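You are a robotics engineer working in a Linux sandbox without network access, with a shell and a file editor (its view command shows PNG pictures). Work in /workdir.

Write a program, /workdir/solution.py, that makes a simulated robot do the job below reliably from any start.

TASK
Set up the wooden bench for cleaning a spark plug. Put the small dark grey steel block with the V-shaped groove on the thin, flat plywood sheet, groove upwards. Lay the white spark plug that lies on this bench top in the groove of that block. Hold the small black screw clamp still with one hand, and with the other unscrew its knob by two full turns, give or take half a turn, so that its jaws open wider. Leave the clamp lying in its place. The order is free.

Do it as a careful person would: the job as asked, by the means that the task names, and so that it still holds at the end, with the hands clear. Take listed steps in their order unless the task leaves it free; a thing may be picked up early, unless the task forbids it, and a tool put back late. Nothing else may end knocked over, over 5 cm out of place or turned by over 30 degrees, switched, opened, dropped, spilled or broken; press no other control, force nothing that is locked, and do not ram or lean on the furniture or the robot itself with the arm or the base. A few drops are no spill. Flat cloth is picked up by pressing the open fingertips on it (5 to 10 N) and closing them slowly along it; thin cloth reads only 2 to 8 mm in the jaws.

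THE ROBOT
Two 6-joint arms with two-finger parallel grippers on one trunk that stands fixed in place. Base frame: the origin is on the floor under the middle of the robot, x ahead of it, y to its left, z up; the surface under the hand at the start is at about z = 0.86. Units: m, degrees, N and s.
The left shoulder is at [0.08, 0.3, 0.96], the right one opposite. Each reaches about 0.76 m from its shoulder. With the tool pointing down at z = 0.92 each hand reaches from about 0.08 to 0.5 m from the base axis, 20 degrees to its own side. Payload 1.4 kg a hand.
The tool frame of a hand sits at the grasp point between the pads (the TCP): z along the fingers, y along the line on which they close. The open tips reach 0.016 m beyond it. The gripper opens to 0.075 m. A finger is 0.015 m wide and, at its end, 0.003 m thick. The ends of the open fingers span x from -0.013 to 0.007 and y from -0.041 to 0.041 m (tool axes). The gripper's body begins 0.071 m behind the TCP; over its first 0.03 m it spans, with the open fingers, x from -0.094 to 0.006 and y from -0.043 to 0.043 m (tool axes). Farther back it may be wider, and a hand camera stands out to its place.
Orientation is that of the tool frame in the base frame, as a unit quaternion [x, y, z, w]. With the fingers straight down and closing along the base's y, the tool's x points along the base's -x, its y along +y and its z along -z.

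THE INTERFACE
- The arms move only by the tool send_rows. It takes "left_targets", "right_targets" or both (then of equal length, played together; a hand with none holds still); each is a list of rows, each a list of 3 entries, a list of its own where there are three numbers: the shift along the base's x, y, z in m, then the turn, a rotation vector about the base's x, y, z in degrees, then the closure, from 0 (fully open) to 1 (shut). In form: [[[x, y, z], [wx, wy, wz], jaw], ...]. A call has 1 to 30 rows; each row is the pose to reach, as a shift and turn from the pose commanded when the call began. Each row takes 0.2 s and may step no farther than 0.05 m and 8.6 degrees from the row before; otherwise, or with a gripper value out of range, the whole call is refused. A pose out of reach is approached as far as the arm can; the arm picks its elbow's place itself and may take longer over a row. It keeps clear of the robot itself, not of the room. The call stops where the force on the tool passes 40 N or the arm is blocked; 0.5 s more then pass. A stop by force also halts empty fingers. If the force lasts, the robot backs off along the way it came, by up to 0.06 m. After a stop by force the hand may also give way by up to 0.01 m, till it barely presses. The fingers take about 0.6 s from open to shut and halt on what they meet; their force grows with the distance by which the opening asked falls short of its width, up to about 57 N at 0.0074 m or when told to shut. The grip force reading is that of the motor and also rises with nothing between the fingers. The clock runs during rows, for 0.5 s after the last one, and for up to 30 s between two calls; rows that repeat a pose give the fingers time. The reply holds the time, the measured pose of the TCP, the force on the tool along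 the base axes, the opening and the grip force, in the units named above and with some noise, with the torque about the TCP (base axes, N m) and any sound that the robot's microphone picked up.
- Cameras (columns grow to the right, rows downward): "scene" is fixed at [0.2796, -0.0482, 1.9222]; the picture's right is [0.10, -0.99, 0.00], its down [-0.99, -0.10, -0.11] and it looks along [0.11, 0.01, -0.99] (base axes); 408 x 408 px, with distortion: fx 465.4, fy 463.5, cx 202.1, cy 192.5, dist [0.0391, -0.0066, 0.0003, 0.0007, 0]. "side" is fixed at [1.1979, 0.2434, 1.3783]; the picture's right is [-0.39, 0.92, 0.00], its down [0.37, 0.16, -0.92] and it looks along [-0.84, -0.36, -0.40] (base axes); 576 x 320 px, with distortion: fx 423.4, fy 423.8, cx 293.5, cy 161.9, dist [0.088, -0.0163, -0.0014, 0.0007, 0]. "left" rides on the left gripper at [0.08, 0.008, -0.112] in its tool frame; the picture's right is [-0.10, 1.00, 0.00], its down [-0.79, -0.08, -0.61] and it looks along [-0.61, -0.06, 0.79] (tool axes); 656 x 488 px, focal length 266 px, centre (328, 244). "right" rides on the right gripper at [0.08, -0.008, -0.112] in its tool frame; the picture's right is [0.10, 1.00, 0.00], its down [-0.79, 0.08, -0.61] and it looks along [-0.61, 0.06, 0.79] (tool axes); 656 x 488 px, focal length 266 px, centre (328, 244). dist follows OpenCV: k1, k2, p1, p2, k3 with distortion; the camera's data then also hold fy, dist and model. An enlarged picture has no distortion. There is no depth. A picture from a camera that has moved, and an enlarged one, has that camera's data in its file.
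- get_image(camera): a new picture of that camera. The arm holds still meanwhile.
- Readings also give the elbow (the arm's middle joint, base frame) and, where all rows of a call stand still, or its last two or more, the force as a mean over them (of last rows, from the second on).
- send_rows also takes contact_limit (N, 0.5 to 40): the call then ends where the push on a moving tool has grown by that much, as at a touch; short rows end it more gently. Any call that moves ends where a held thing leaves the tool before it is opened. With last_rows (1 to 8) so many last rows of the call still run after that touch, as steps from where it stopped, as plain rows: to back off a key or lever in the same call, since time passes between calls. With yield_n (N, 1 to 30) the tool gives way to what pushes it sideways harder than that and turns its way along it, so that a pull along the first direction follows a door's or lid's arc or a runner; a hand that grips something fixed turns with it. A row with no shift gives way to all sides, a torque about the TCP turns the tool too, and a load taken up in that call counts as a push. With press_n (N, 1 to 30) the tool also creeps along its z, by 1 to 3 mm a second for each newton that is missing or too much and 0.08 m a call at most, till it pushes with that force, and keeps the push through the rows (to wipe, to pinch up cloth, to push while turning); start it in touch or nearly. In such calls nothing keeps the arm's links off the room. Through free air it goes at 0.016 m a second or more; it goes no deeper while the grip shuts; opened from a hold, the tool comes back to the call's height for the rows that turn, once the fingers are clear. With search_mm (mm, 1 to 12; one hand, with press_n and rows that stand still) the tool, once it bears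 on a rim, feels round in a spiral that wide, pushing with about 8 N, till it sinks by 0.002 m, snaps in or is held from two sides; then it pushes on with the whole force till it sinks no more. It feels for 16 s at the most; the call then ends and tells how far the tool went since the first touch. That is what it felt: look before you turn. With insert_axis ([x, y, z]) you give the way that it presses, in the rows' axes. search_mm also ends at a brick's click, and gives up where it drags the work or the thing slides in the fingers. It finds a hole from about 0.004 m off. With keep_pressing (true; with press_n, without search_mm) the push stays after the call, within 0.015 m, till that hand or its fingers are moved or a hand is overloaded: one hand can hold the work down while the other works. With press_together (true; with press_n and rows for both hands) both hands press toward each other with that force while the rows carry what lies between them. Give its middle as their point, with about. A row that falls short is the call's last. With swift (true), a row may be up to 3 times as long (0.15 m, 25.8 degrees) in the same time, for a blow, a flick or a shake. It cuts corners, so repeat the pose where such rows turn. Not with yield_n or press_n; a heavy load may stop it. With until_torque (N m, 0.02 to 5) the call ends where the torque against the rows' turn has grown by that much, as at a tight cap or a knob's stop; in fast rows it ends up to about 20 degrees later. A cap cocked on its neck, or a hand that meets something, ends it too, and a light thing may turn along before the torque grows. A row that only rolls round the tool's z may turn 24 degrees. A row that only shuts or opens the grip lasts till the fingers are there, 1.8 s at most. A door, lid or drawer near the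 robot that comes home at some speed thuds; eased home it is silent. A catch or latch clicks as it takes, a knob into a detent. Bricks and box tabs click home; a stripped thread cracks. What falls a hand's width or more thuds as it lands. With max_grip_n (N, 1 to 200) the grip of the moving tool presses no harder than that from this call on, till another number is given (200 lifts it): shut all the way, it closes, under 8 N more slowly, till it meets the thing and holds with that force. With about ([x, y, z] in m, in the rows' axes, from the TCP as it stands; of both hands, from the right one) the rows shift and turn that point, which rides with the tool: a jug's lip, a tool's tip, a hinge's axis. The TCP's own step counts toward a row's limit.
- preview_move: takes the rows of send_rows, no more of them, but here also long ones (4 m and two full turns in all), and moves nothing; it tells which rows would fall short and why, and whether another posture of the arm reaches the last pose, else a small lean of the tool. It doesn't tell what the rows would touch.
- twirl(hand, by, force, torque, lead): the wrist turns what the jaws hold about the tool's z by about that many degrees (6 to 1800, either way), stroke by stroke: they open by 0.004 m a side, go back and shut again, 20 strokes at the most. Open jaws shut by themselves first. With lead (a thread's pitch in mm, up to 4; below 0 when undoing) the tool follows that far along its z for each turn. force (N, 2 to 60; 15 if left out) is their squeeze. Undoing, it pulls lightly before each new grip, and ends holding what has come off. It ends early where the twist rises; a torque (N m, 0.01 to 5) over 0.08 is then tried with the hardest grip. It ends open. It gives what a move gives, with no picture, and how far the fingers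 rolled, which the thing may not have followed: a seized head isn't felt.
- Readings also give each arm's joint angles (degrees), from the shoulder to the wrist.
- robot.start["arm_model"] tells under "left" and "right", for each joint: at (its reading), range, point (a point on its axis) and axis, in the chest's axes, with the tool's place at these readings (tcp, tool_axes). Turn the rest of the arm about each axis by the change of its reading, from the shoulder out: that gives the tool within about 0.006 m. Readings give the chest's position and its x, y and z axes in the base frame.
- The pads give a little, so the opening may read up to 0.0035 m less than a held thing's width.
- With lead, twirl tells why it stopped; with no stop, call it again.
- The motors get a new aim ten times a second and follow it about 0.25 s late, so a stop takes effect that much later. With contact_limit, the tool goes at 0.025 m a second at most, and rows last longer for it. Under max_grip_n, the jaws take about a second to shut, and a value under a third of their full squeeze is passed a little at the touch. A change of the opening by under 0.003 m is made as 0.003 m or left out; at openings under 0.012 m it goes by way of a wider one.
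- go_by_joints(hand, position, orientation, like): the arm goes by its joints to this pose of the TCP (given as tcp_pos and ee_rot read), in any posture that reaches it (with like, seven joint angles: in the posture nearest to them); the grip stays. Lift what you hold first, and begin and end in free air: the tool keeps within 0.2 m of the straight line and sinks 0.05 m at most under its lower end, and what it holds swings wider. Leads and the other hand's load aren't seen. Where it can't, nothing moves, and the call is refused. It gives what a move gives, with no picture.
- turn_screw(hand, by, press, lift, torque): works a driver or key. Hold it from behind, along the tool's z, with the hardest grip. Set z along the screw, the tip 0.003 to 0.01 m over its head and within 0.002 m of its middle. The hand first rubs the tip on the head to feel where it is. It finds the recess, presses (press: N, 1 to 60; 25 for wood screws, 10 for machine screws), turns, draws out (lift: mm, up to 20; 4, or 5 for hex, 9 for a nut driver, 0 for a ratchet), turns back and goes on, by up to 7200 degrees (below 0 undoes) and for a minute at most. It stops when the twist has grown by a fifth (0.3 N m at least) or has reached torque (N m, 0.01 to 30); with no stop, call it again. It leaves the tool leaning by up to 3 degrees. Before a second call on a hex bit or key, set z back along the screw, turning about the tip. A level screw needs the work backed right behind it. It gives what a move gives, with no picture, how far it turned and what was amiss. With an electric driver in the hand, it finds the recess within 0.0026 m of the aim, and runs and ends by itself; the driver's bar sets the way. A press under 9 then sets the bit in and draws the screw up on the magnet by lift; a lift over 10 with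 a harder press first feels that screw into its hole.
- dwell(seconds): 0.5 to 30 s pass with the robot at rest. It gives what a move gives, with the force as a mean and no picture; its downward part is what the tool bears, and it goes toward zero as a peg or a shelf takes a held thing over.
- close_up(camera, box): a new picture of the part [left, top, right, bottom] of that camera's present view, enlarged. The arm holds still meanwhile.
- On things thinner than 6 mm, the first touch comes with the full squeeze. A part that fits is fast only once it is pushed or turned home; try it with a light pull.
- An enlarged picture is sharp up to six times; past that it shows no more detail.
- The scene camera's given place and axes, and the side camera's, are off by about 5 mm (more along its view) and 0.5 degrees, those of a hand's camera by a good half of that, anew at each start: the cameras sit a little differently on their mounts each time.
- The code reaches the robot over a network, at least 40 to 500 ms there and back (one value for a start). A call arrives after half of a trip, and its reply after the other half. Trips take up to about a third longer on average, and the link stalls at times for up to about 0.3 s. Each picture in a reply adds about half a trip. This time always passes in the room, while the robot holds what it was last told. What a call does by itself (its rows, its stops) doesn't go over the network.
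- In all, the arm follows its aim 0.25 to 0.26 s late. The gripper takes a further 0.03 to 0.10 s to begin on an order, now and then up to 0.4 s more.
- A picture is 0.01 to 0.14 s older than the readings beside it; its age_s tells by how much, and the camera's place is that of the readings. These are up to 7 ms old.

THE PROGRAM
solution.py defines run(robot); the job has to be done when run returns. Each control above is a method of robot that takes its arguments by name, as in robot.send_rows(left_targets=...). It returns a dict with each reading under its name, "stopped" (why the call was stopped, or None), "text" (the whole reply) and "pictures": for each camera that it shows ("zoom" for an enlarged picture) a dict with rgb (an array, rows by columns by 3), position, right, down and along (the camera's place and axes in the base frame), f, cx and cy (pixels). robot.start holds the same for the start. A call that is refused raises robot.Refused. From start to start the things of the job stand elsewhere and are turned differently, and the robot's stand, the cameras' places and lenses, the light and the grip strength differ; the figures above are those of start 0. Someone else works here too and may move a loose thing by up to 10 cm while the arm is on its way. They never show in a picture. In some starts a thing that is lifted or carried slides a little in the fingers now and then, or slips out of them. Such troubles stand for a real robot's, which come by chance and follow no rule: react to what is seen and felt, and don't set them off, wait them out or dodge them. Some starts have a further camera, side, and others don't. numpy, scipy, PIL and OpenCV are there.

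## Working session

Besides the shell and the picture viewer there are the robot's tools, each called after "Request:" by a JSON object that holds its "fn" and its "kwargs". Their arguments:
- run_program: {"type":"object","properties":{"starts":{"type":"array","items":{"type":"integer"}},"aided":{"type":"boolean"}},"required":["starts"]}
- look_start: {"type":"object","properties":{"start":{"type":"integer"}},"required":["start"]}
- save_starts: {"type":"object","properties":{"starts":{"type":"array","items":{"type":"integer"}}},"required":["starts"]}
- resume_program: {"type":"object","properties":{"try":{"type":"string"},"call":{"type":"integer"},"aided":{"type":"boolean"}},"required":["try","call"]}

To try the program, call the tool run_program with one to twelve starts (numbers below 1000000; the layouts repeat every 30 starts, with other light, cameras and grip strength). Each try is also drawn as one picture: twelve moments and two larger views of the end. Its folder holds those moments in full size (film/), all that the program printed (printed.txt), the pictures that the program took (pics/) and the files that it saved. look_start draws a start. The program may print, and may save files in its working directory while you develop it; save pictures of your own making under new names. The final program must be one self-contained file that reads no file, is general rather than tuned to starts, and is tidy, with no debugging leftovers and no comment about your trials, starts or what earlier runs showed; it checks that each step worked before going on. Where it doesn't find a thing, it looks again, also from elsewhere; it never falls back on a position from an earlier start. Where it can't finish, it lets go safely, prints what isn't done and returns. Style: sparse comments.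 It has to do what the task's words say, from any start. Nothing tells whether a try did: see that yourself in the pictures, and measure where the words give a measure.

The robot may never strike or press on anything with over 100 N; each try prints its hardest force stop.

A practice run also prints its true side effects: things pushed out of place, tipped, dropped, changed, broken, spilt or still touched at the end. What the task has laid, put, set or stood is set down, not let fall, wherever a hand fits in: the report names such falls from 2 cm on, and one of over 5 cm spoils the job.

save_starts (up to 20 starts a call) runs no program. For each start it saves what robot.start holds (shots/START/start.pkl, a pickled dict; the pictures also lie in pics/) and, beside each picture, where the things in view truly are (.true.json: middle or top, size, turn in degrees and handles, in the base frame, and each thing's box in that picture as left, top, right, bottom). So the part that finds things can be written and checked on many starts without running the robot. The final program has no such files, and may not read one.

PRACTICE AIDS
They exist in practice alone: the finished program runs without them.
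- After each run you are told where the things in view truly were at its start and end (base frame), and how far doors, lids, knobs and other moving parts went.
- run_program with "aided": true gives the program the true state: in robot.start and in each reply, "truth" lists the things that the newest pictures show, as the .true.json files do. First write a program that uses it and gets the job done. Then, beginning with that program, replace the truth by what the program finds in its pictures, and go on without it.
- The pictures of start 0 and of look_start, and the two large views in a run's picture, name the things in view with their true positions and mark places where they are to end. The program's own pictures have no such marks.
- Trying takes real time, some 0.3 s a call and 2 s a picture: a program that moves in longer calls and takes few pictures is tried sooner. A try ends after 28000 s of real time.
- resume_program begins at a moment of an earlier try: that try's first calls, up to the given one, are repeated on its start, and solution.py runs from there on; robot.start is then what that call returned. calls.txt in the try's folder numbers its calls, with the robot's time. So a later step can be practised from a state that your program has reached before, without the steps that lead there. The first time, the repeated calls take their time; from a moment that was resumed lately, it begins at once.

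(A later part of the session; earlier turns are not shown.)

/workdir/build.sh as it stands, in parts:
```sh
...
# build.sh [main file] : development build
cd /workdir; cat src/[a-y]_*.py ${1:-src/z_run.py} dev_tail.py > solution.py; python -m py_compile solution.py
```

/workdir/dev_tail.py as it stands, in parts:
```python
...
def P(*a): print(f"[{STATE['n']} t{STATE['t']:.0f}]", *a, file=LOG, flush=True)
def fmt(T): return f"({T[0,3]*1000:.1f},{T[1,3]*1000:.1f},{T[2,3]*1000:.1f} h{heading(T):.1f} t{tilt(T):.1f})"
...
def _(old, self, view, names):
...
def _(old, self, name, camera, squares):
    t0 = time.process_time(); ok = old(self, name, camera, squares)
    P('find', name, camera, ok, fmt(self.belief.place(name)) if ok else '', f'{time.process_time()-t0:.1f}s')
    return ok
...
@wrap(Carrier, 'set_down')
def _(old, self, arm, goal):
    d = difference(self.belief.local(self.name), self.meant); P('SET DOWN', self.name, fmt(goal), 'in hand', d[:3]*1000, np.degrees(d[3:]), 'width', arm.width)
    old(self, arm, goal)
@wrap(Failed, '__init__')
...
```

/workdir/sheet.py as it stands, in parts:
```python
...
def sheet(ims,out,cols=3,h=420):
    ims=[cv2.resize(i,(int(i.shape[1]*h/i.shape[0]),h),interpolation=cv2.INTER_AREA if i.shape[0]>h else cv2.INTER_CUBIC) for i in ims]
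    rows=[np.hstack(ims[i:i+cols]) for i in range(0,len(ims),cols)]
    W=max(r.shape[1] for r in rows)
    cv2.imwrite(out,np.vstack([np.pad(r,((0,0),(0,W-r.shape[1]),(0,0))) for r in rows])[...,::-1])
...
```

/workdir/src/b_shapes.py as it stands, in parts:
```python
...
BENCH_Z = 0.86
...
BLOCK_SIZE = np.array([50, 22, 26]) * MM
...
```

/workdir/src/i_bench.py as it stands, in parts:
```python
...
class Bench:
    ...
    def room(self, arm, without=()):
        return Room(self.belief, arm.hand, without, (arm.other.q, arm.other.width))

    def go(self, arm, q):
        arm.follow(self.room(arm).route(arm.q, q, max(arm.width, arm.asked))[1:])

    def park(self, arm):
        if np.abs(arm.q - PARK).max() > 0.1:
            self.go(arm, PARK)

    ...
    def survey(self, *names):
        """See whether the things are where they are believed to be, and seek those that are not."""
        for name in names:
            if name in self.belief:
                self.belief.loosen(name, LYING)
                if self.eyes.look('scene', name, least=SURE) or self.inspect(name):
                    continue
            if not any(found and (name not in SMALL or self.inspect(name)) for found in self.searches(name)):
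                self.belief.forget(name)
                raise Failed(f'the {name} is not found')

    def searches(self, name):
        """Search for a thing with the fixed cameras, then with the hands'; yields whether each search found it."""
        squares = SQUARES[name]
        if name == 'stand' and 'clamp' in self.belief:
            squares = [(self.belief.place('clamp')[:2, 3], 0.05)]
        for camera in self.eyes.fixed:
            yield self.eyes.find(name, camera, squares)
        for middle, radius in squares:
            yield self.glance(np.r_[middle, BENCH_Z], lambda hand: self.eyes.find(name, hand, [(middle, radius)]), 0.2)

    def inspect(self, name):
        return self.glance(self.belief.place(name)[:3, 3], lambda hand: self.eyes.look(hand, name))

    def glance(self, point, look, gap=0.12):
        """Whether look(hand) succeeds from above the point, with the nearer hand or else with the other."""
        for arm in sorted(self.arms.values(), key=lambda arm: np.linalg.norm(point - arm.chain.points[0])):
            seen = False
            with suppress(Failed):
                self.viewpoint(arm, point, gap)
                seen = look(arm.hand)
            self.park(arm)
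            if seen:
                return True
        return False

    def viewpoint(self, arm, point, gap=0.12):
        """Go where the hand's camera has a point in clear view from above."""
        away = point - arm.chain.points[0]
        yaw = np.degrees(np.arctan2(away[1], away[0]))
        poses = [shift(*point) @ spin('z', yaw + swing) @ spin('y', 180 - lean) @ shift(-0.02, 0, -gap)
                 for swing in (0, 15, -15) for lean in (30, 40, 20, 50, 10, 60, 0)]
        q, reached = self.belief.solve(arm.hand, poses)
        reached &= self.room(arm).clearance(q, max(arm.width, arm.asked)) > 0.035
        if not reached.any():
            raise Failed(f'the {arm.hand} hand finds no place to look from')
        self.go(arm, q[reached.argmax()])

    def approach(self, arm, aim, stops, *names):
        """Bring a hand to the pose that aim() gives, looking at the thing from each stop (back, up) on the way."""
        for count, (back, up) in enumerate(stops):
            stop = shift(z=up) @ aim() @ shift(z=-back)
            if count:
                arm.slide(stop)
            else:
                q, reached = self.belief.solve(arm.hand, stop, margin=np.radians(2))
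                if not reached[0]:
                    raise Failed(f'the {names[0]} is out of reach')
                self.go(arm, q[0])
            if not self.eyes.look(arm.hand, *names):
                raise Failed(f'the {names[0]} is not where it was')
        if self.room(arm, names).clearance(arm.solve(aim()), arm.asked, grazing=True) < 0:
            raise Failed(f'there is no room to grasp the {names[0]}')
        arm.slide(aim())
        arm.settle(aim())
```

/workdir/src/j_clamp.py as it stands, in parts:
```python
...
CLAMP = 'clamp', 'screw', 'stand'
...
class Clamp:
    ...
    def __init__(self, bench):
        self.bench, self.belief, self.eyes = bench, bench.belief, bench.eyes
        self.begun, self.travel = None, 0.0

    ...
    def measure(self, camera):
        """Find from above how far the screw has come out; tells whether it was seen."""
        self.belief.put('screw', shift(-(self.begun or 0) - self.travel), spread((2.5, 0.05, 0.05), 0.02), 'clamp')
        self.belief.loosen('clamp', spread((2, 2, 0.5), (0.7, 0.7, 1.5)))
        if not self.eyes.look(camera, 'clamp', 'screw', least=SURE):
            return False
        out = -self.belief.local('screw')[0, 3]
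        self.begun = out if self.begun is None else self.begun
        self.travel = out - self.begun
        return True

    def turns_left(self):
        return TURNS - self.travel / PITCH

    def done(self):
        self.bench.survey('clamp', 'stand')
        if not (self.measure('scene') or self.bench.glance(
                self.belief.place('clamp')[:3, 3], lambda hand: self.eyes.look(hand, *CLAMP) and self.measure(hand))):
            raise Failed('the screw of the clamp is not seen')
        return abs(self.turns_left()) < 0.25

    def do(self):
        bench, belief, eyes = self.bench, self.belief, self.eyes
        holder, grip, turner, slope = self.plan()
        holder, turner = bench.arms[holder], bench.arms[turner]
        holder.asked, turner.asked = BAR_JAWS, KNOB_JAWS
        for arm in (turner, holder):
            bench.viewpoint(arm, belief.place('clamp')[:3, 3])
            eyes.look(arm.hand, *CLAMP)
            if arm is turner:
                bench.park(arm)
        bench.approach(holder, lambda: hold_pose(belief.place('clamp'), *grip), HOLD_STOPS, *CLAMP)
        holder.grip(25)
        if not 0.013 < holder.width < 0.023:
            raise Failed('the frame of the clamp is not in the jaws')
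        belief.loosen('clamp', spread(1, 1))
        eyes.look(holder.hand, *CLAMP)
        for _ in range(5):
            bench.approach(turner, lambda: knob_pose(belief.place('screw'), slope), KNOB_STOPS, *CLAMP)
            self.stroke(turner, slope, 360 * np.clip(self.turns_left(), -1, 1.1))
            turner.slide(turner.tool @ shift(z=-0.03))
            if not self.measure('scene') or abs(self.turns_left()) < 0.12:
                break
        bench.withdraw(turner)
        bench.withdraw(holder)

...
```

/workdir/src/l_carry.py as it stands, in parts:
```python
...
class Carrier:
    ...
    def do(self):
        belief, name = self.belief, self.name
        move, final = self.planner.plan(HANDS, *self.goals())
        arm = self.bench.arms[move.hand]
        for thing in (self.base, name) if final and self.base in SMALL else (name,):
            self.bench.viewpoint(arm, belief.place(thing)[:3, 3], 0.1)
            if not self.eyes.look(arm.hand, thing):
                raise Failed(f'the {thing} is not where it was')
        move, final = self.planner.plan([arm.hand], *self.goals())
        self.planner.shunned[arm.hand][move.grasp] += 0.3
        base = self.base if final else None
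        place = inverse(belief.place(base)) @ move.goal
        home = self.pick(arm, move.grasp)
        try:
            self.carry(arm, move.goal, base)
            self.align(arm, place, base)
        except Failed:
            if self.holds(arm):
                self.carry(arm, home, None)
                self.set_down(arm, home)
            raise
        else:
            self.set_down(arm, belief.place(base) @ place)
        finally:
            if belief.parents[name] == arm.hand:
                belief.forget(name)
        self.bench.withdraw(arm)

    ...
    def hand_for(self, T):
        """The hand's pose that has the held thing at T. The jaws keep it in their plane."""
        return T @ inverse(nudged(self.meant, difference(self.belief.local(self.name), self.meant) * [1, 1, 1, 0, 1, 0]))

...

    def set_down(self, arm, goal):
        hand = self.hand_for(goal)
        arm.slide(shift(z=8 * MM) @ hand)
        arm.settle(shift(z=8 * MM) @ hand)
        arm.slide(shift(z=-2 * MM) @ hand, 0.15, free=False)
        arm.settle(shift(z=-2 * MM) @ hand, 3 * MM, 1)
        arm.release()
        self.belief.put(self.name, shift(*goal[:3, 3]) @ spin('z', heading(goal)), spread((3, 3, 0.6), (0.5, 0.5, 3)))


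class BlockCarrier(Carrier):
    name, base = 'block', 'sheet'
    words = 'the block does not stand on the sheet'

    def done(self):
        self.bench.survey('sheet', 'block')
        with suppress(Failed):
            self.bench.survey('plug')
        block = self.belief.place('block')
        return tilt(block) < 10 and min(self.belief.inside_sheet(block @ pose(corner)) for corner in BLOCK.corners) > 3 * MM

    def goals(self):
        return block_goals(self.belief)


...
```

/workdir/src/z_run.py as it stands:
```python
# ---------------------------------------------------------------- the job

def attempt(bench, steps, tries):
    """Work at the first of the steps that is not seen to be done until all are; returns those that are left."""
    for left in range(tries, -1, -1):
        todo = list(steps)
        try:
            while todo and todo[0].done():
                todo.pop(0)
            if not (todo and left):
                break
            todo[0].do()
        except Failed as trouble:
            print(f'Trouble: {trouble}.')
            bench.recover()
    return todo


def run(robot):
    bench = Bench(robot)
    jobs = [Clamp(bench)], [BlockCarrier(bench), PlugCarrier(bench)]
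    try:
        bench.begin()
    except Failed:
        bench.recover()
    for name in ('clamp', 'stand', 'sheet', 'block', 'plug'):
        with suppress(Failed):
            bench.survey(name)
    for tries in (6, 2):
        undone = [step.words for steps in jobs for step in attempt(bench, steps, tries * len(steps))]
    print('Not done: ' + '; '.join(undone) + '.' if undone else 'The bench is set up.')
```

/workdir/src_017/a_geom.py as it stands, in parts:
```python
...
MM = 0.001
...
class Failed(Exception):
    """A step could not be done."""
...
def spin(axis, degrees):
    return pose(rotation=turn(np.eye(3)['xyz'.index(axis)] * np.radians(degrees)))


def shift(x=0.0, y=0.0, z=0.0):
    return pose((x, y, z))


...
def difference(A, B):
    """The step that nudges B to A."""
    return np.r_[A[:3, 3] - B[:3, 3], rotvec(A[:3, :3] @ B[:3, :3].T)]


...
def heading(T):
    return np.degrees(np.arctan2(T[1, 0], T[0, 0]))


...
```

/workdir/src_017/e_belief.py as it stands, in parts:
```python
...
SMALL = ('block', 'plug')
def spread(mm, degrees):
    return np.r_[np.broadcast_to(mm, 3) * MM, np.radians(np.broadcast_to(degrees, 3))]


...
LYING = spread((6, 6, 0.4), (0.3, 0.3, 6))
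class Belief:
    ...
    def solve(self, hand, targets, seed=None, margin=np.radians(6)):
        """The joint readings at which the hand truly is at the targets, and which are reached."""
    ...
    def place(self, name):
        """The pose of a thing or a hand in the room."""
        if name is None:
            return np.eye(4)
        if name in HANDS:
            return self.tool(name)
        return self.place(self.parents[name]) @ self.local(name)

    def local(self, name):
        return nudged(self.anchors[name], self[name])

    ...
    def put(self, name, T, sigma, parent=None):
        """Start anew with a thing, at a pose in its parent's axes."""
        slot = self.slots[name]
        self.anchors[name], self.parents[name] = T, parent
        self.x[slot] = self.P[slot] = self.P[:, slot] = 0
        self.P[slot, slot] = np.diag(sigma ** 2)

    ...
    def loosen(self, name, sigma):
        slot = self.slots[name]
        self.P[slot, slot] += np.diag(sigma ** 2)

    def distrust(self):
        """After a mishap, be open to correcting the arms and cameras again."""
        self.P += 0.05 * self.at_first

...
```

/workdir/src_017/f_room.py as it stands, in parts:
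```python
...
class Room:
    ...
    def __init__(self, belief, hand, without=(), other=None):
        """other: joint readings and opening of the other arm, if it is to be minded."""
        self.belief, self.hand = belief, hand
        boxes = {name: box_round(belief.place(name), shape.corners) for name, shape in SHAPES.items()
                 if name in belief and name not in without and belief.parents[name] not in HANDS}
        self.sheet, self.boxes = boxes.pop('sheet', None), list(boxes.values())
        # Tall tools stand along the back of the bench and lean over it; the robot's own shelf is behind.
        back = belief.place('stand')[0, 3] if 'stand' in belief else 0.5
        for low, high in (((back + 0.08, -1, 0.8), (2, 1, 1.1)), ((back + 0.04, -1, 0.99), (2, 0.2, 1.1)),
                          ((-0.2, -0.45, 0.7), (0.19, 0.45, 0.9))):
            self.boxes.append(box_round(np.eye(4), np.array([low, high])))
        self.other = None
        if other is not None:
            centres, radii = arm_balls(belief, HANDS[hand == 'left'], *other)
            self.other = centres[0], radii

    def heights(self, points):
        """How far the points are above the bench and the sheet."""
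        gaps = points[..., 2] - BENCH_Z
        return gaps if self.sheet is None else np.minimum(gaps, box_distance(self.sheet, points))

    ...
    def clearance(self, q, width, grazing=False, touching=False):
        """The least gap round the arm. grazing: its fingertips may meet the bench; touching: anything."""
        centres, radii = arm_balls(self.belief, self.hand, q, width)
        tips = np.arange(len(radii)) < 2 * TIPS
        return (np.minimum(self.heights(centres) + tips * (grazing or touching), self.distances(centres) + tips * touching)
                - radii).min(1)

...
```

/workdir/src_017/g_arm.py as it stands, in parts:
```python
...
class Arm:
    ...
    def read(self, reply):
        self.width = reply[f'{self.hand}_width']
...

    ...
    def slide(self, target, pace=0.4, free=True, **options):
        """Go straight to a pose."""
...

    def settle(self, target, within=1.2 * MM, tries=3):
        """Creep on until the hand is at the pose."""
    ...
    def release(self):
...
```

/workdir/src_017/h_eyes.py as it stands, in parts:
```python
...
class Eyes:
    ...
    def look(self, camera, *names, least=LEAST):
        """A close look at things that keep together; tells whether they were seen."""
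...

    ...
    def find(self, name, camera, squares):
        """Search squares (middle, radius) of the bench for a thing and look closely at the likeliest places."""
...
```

View /workdir/v/a.png

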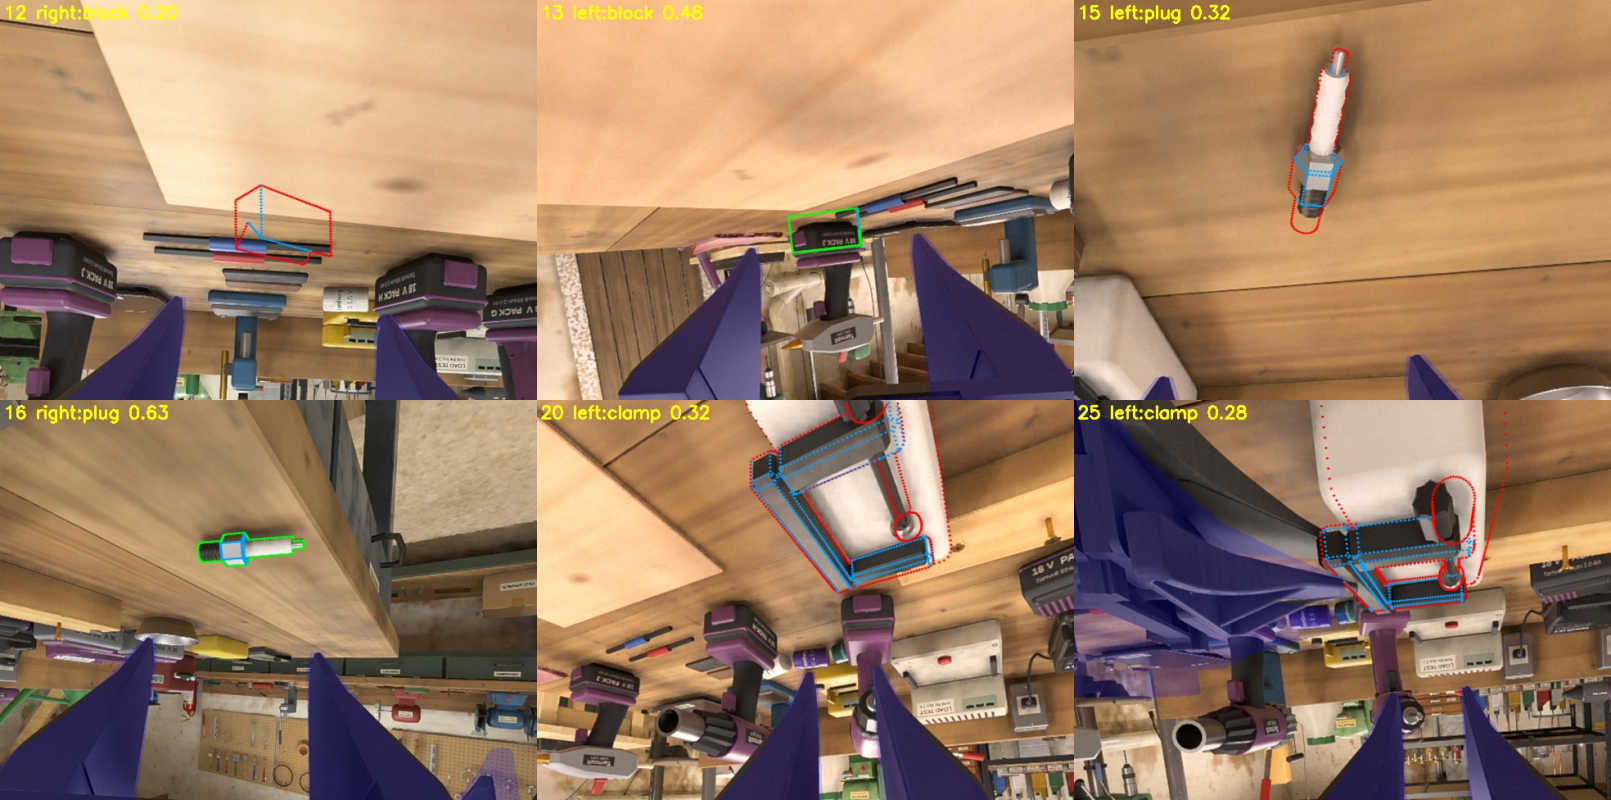

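```bash
cd /workdir && cat > ed.py <<'E'
def sub(f,a,b):
    f='/workdir/'+f;s=open(f).read();assert s.count(a)==1,(f,a,s.count(a));open(f,'w').write(s.replace(a,b))
def between(f,a,b,new):
    f='/workdir/'+f;s=open(f).read();i=s.index(a);j=s.index(b,i) if b else len(s);open(f,'w').write(s[:i]+new+s[j:])
E
python - <<'E'
from ed import *
between('src/i_bench.py',"        for middle, radius in squares:\n            yield self.glance","    def approach(",'''        for middle, radius in squares:
            yield from self.glances((*middle, BENCH_Z), lambda hand: self.eyes.find(name, hand, [(middle, radius)]), 0.2)

    def inspect(self, name):
        """Whether the nearer hand's camera shows a thing where it is believed to be."""
        return next(self.glances(self.belief.place(name)[:3, 3], lambda hand: self.eyes.look(hand, name)), False)

    def glances(self, point, look, gap=0.12):
        """Yields what look(hand) gives from above the point for each hand that gets there, the nearer first."""
        for arm in sorted(self.arms.values(), key=lambda arm: np.linalg.norm(point - arm.chain.points[0])):
            if self.viewpoint(arm, point, gap):
                seen = look(arm.hand)
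                self.park(arm)
                yield seen

    def viewpoint(self, arm, point, gap=0.12):
        """Go where the hand's camera has a point in clear view from above; tells whether there is such a place."""
        away = point - arm.chain.points[0]
        yaw = np.degrees(np.arctan2(away[1], away[0]))
        poses = [shift(*point) @ spin('z', yaw + swing) @ spin('y', 180 - lean) @ shift(-0.02, 0, -gap)
                 for swing in (0, 15, -15) for lean in (30, 40, 20, 50, 10, 60, 0)]
        q, reached = self.belief.solve(arm.hand, poses)
        reached &= self.room(arm).clearance(q, max(arm.width, arm.asked)) > 0.035
        if reached.any():
            self.go(arm, q[reached.argmax()])
        return reached.any()

''')
sub('src/i_bench.py',"self.belief.loosen(name, LYING)","self.belief.reseat(name, LYING)")
sub('src/e_belief.py','''    def distrust(self):''','''    def reseat(self, name, sigma):
        """A thing may have shifted and turned, but it lies as high and as level as it was put."""
        upright = self.slots[name].start + np.arange(2, 5)
        self.x[upright] = self.P[upright] = self.P[:, upright] = 0
        self.loosen(name, sigma)

    def distrust(self):''')
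sub('src/f_room.py','''        self.other = None
        if other''','''        self.floor = BENCH_Z + (0 if 'block' in belief else BLOCK_SIZE[2])
        self.other = None
        if other''')
sub('src/f_room.py','''        """How far the points are above the bench and the sheet."""
        gaps = points[..., 2] - BENCH_Z
''','''        """How far the points are above the bench and the sheet, or above a block that may stand anywhere."""
        gaps = points[..., 2] - self.floor
''')
sub('src/j_clamp.py',"self.belief.loosen('clamp', spread((2, 2, 0.5), (0.7, 0.7, 1.5)))","self.belief.reseat('clamp', spread((2, 2, 0.5), (0.4, 0.4, 1.5)))")
between('src/j_clamp.py',"        if not (self.measure('scene') or self.bench.glance(","    def do(self):",'''        if not (self.measure('scene') or any(self.bench.glances(
                self.belief.place('clamp')[:3, 3], lambda hand: self.eyes.look(hand, *CLAMP) and self.measure(hand)))):
            raise Failed('the screw of the clamp is not seen')
        return self.close_enough()

''')
sub('src/j_clamp.py','''    def done(self):''','''    def close_enough(self):
        """Once the aim is met, later measurements may scatter more widely."""
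        self.met = abs(self.turns_left()) < (0.35 if self.met else 0.15)
        return self.met

    def done(self):''')
sub('src/j_clamp.py',"self.begun, self.travel = None, 0.0","self.begun, self.travel, self.met = None, 0.0, False")
sub('src/j_clamp.py',"or abs(self.turns_left()) < 0.12:","or self.close_enough():")
sub('src/j_clamp.py','''            bench.viewpoint(arm, belief.place('clamp')[:3, 3])
            eyes.look(arm.hand, *CLAMP)
''','''            if bench.viewpoint(arm, belief.place('clamp')[:3, 3]):
                eyes.look(arm.hand, *CLAMP)
''')
sub('src/l_carry.py','''            self.bench.viewpoint(arm, belief.place(thing)[:3, 3], 0.1)
            if not self.eyes.look(arm.hand, thing):
''','''            if self.bench.viewpoint(arm, belief.place(thing)[:3, 3], 0.1) and not self.eyes.look(arm.hand, thing):
''')
sub('src/l_carry.py',"self.set_down(arm, home)","self.set_down(arm, home, None)")
sub('src/l_carry.py',"self.set_down(arm, belief.place(base) @ place)","self.set_down(arm, place, base)")
between('src/l_carry.py',"    def set_down(","class BlockCarrier",'''    def set_down(self, arm, place, base):
        def hand(height):
            return shift(z=height) @ self.hand_for(self.belief.place(base) @ place)

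        arm.slide(hand(9 * MM))
        arm.settle(hand(9 * MM))
        if base in SMALL and self.eyes.look(arm.hand, base):
            arm.settle(hand(9 * MM), 0.8 * MM)
        # Over the groove the fingertips would land on the block's rims before the plug is pressed in.
        low = hand(2 * MM if base in SMALL else -2 * MM)
        arm.slide(low, 0.15, free=False)
        arm.settle(low, 2.5 * MM, 1)
        arm.release()
        goal = self.belief.place(base) @ place
        self.belief.put(self.name, shift(*goal[:3, 3]) @ spin('z', heading(goal)), spread((3, 3, 0.6), (0.5, 0.5, 3)))


''')
sub('src/z_run.py','''    for name in ('clamp', 'stand', 'sheet', 'block', 'plug'):
        with suppress(Failed):
            bench.survey(name)
''','')
sub('dev_tail.py','''def _(old, self, arm, goal):
    d = difference(self.belief.local(self.name), self.meant); P('SET DOWN', self.name, fmt(goal), 'in hand', d[:3]*1000, np.degrees(d[3:]), 'width', arm.width)
    old(self, arm, goal)''','''def _(old, self, arm, place, base):
    d = difference(self.belief.local(self.name), self.meant); P('SET DOWN', self.name, fmt(self.belief.place(base) @ place), 'in hand', d[:3]*1000, np.degrees(d[3:]), 'width', arm.width)
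    old(self, arm, place, base)''')
E
./build.sh; cat t11.py; cat t12.py
```

```text
exec(open('dev.py').read())
def att(T): return f"lean{np.degrees(np.arccos(-T[2,2])):.0f} sl{np.degrees(np.arcsin(abs(T[2,1]))):.0f}"
for s in map(int,sys.argv[1:]) if len(sys.argv)>1 else range(30):
    st,P,B=true_belief(s);out=f'{s}:';t0=time.time()
    if s==0: c=B.chains['left'];print(c.points,apply(inverse(c.tool),c.points[3:]),np.degrees([c.low,c.high]))
    try:
        for name in SMALL:
            for k in range(3):
                pl=Planner(B,name)
                g=block_goals(B) if name=='block' else (B.place('block')@plug_beds(),0,('block',))
                m,fin=pl.plan(HANDS,*g);G=pl.grasps.poses[m.grasp]
                out+=f" | {name} {m.hand[0]} c{m.cost:.1f} w{pl.grasps.widths[m.grasp]*1000:.0f} {att(B.place(name)@G)} -> {att(m.goal@G)}{'' if fin else ' REST'}"
                T=m.goal.copy()
                if name=='plug': T=shift(*T[:3,3])@spin('z',heading(T))
                B.put(name,T,LYING)
                if fin:break
    except Failed as e: out+=' FAILED '+str(e)
    print(out,f'{time.time()-t0:.1f}s',flush=True)
exec(open('dev.py').read())
class Fake:
    def __init__(s,B,h): s.hand=h;s.width=.02;s.B=B;s.q=PARK;s.other=None
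class FB:
    def __init__(s,B): s.belief=B;s.eyes=None
    def room(s,arm,without=()): return Room(s.belief,arm.hand,without,(PARK,OPEN))
for s in map(int,sys.argv[1:]) if len(sys.argv)>1 else range(30):
    st,P,B=true_belief(s);out=f'{s}:';t0=time.time()
    try:
        for C in (BlockCarrier,PlugCarrier):
            name=C.name
            for k in range(3):
                c=C(FB(B));pl=c.planner
                g=block_goals(B) if name=='block' else (B.place('block')@plug_beds(),0,('block',))
                m,fin=pl.plan(HANDS,*g);G=pl.grasps.poses[m.grasp]
                arm=Fake(B,m.hand);arm.width=pl.grasps.widths[m.grasp];arm.q=B.solve(m.hand,shift(z=CARRY)@B.place(name)@G,margin=0)[0][0]
                c.meant=inverse(G);B.put(name,inverse(G),HELD,m.hand)
                q=c.way(arm,m.goal,C.base if fin else None);T=B.bodies(m.hand,q)[0]@inverse(G)
                bot=np.array([apply(t,SHAPES[name].corners)[:,2].min() for t in T])-.86
                gap=FB(B).room(arm,('block',) if fin else ()).clearance(q,arm.width,True).min()
                out+=f" | {name[0]}{m.hand[0]} h{bot.min()*1000:.0f}..{np.median(bot)*1000:.0f}..{bot.max()*1000:.0f} tilt{max(tilt(t) for t in T):.0f} x{(T[:,0,3].min()-P['stand'][0,3])*1000:.0f} gap{gap*1000:.0f}"
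                B.put(name,shift(*m.goal[:3,3])@spin('z',heading(m.goal)),LYING)
                if fin:break
    except Failed as e: out+=' FAILED '+str(e)
    print(out,f'{time.time()-t0:.0f}s',flush=True)
```

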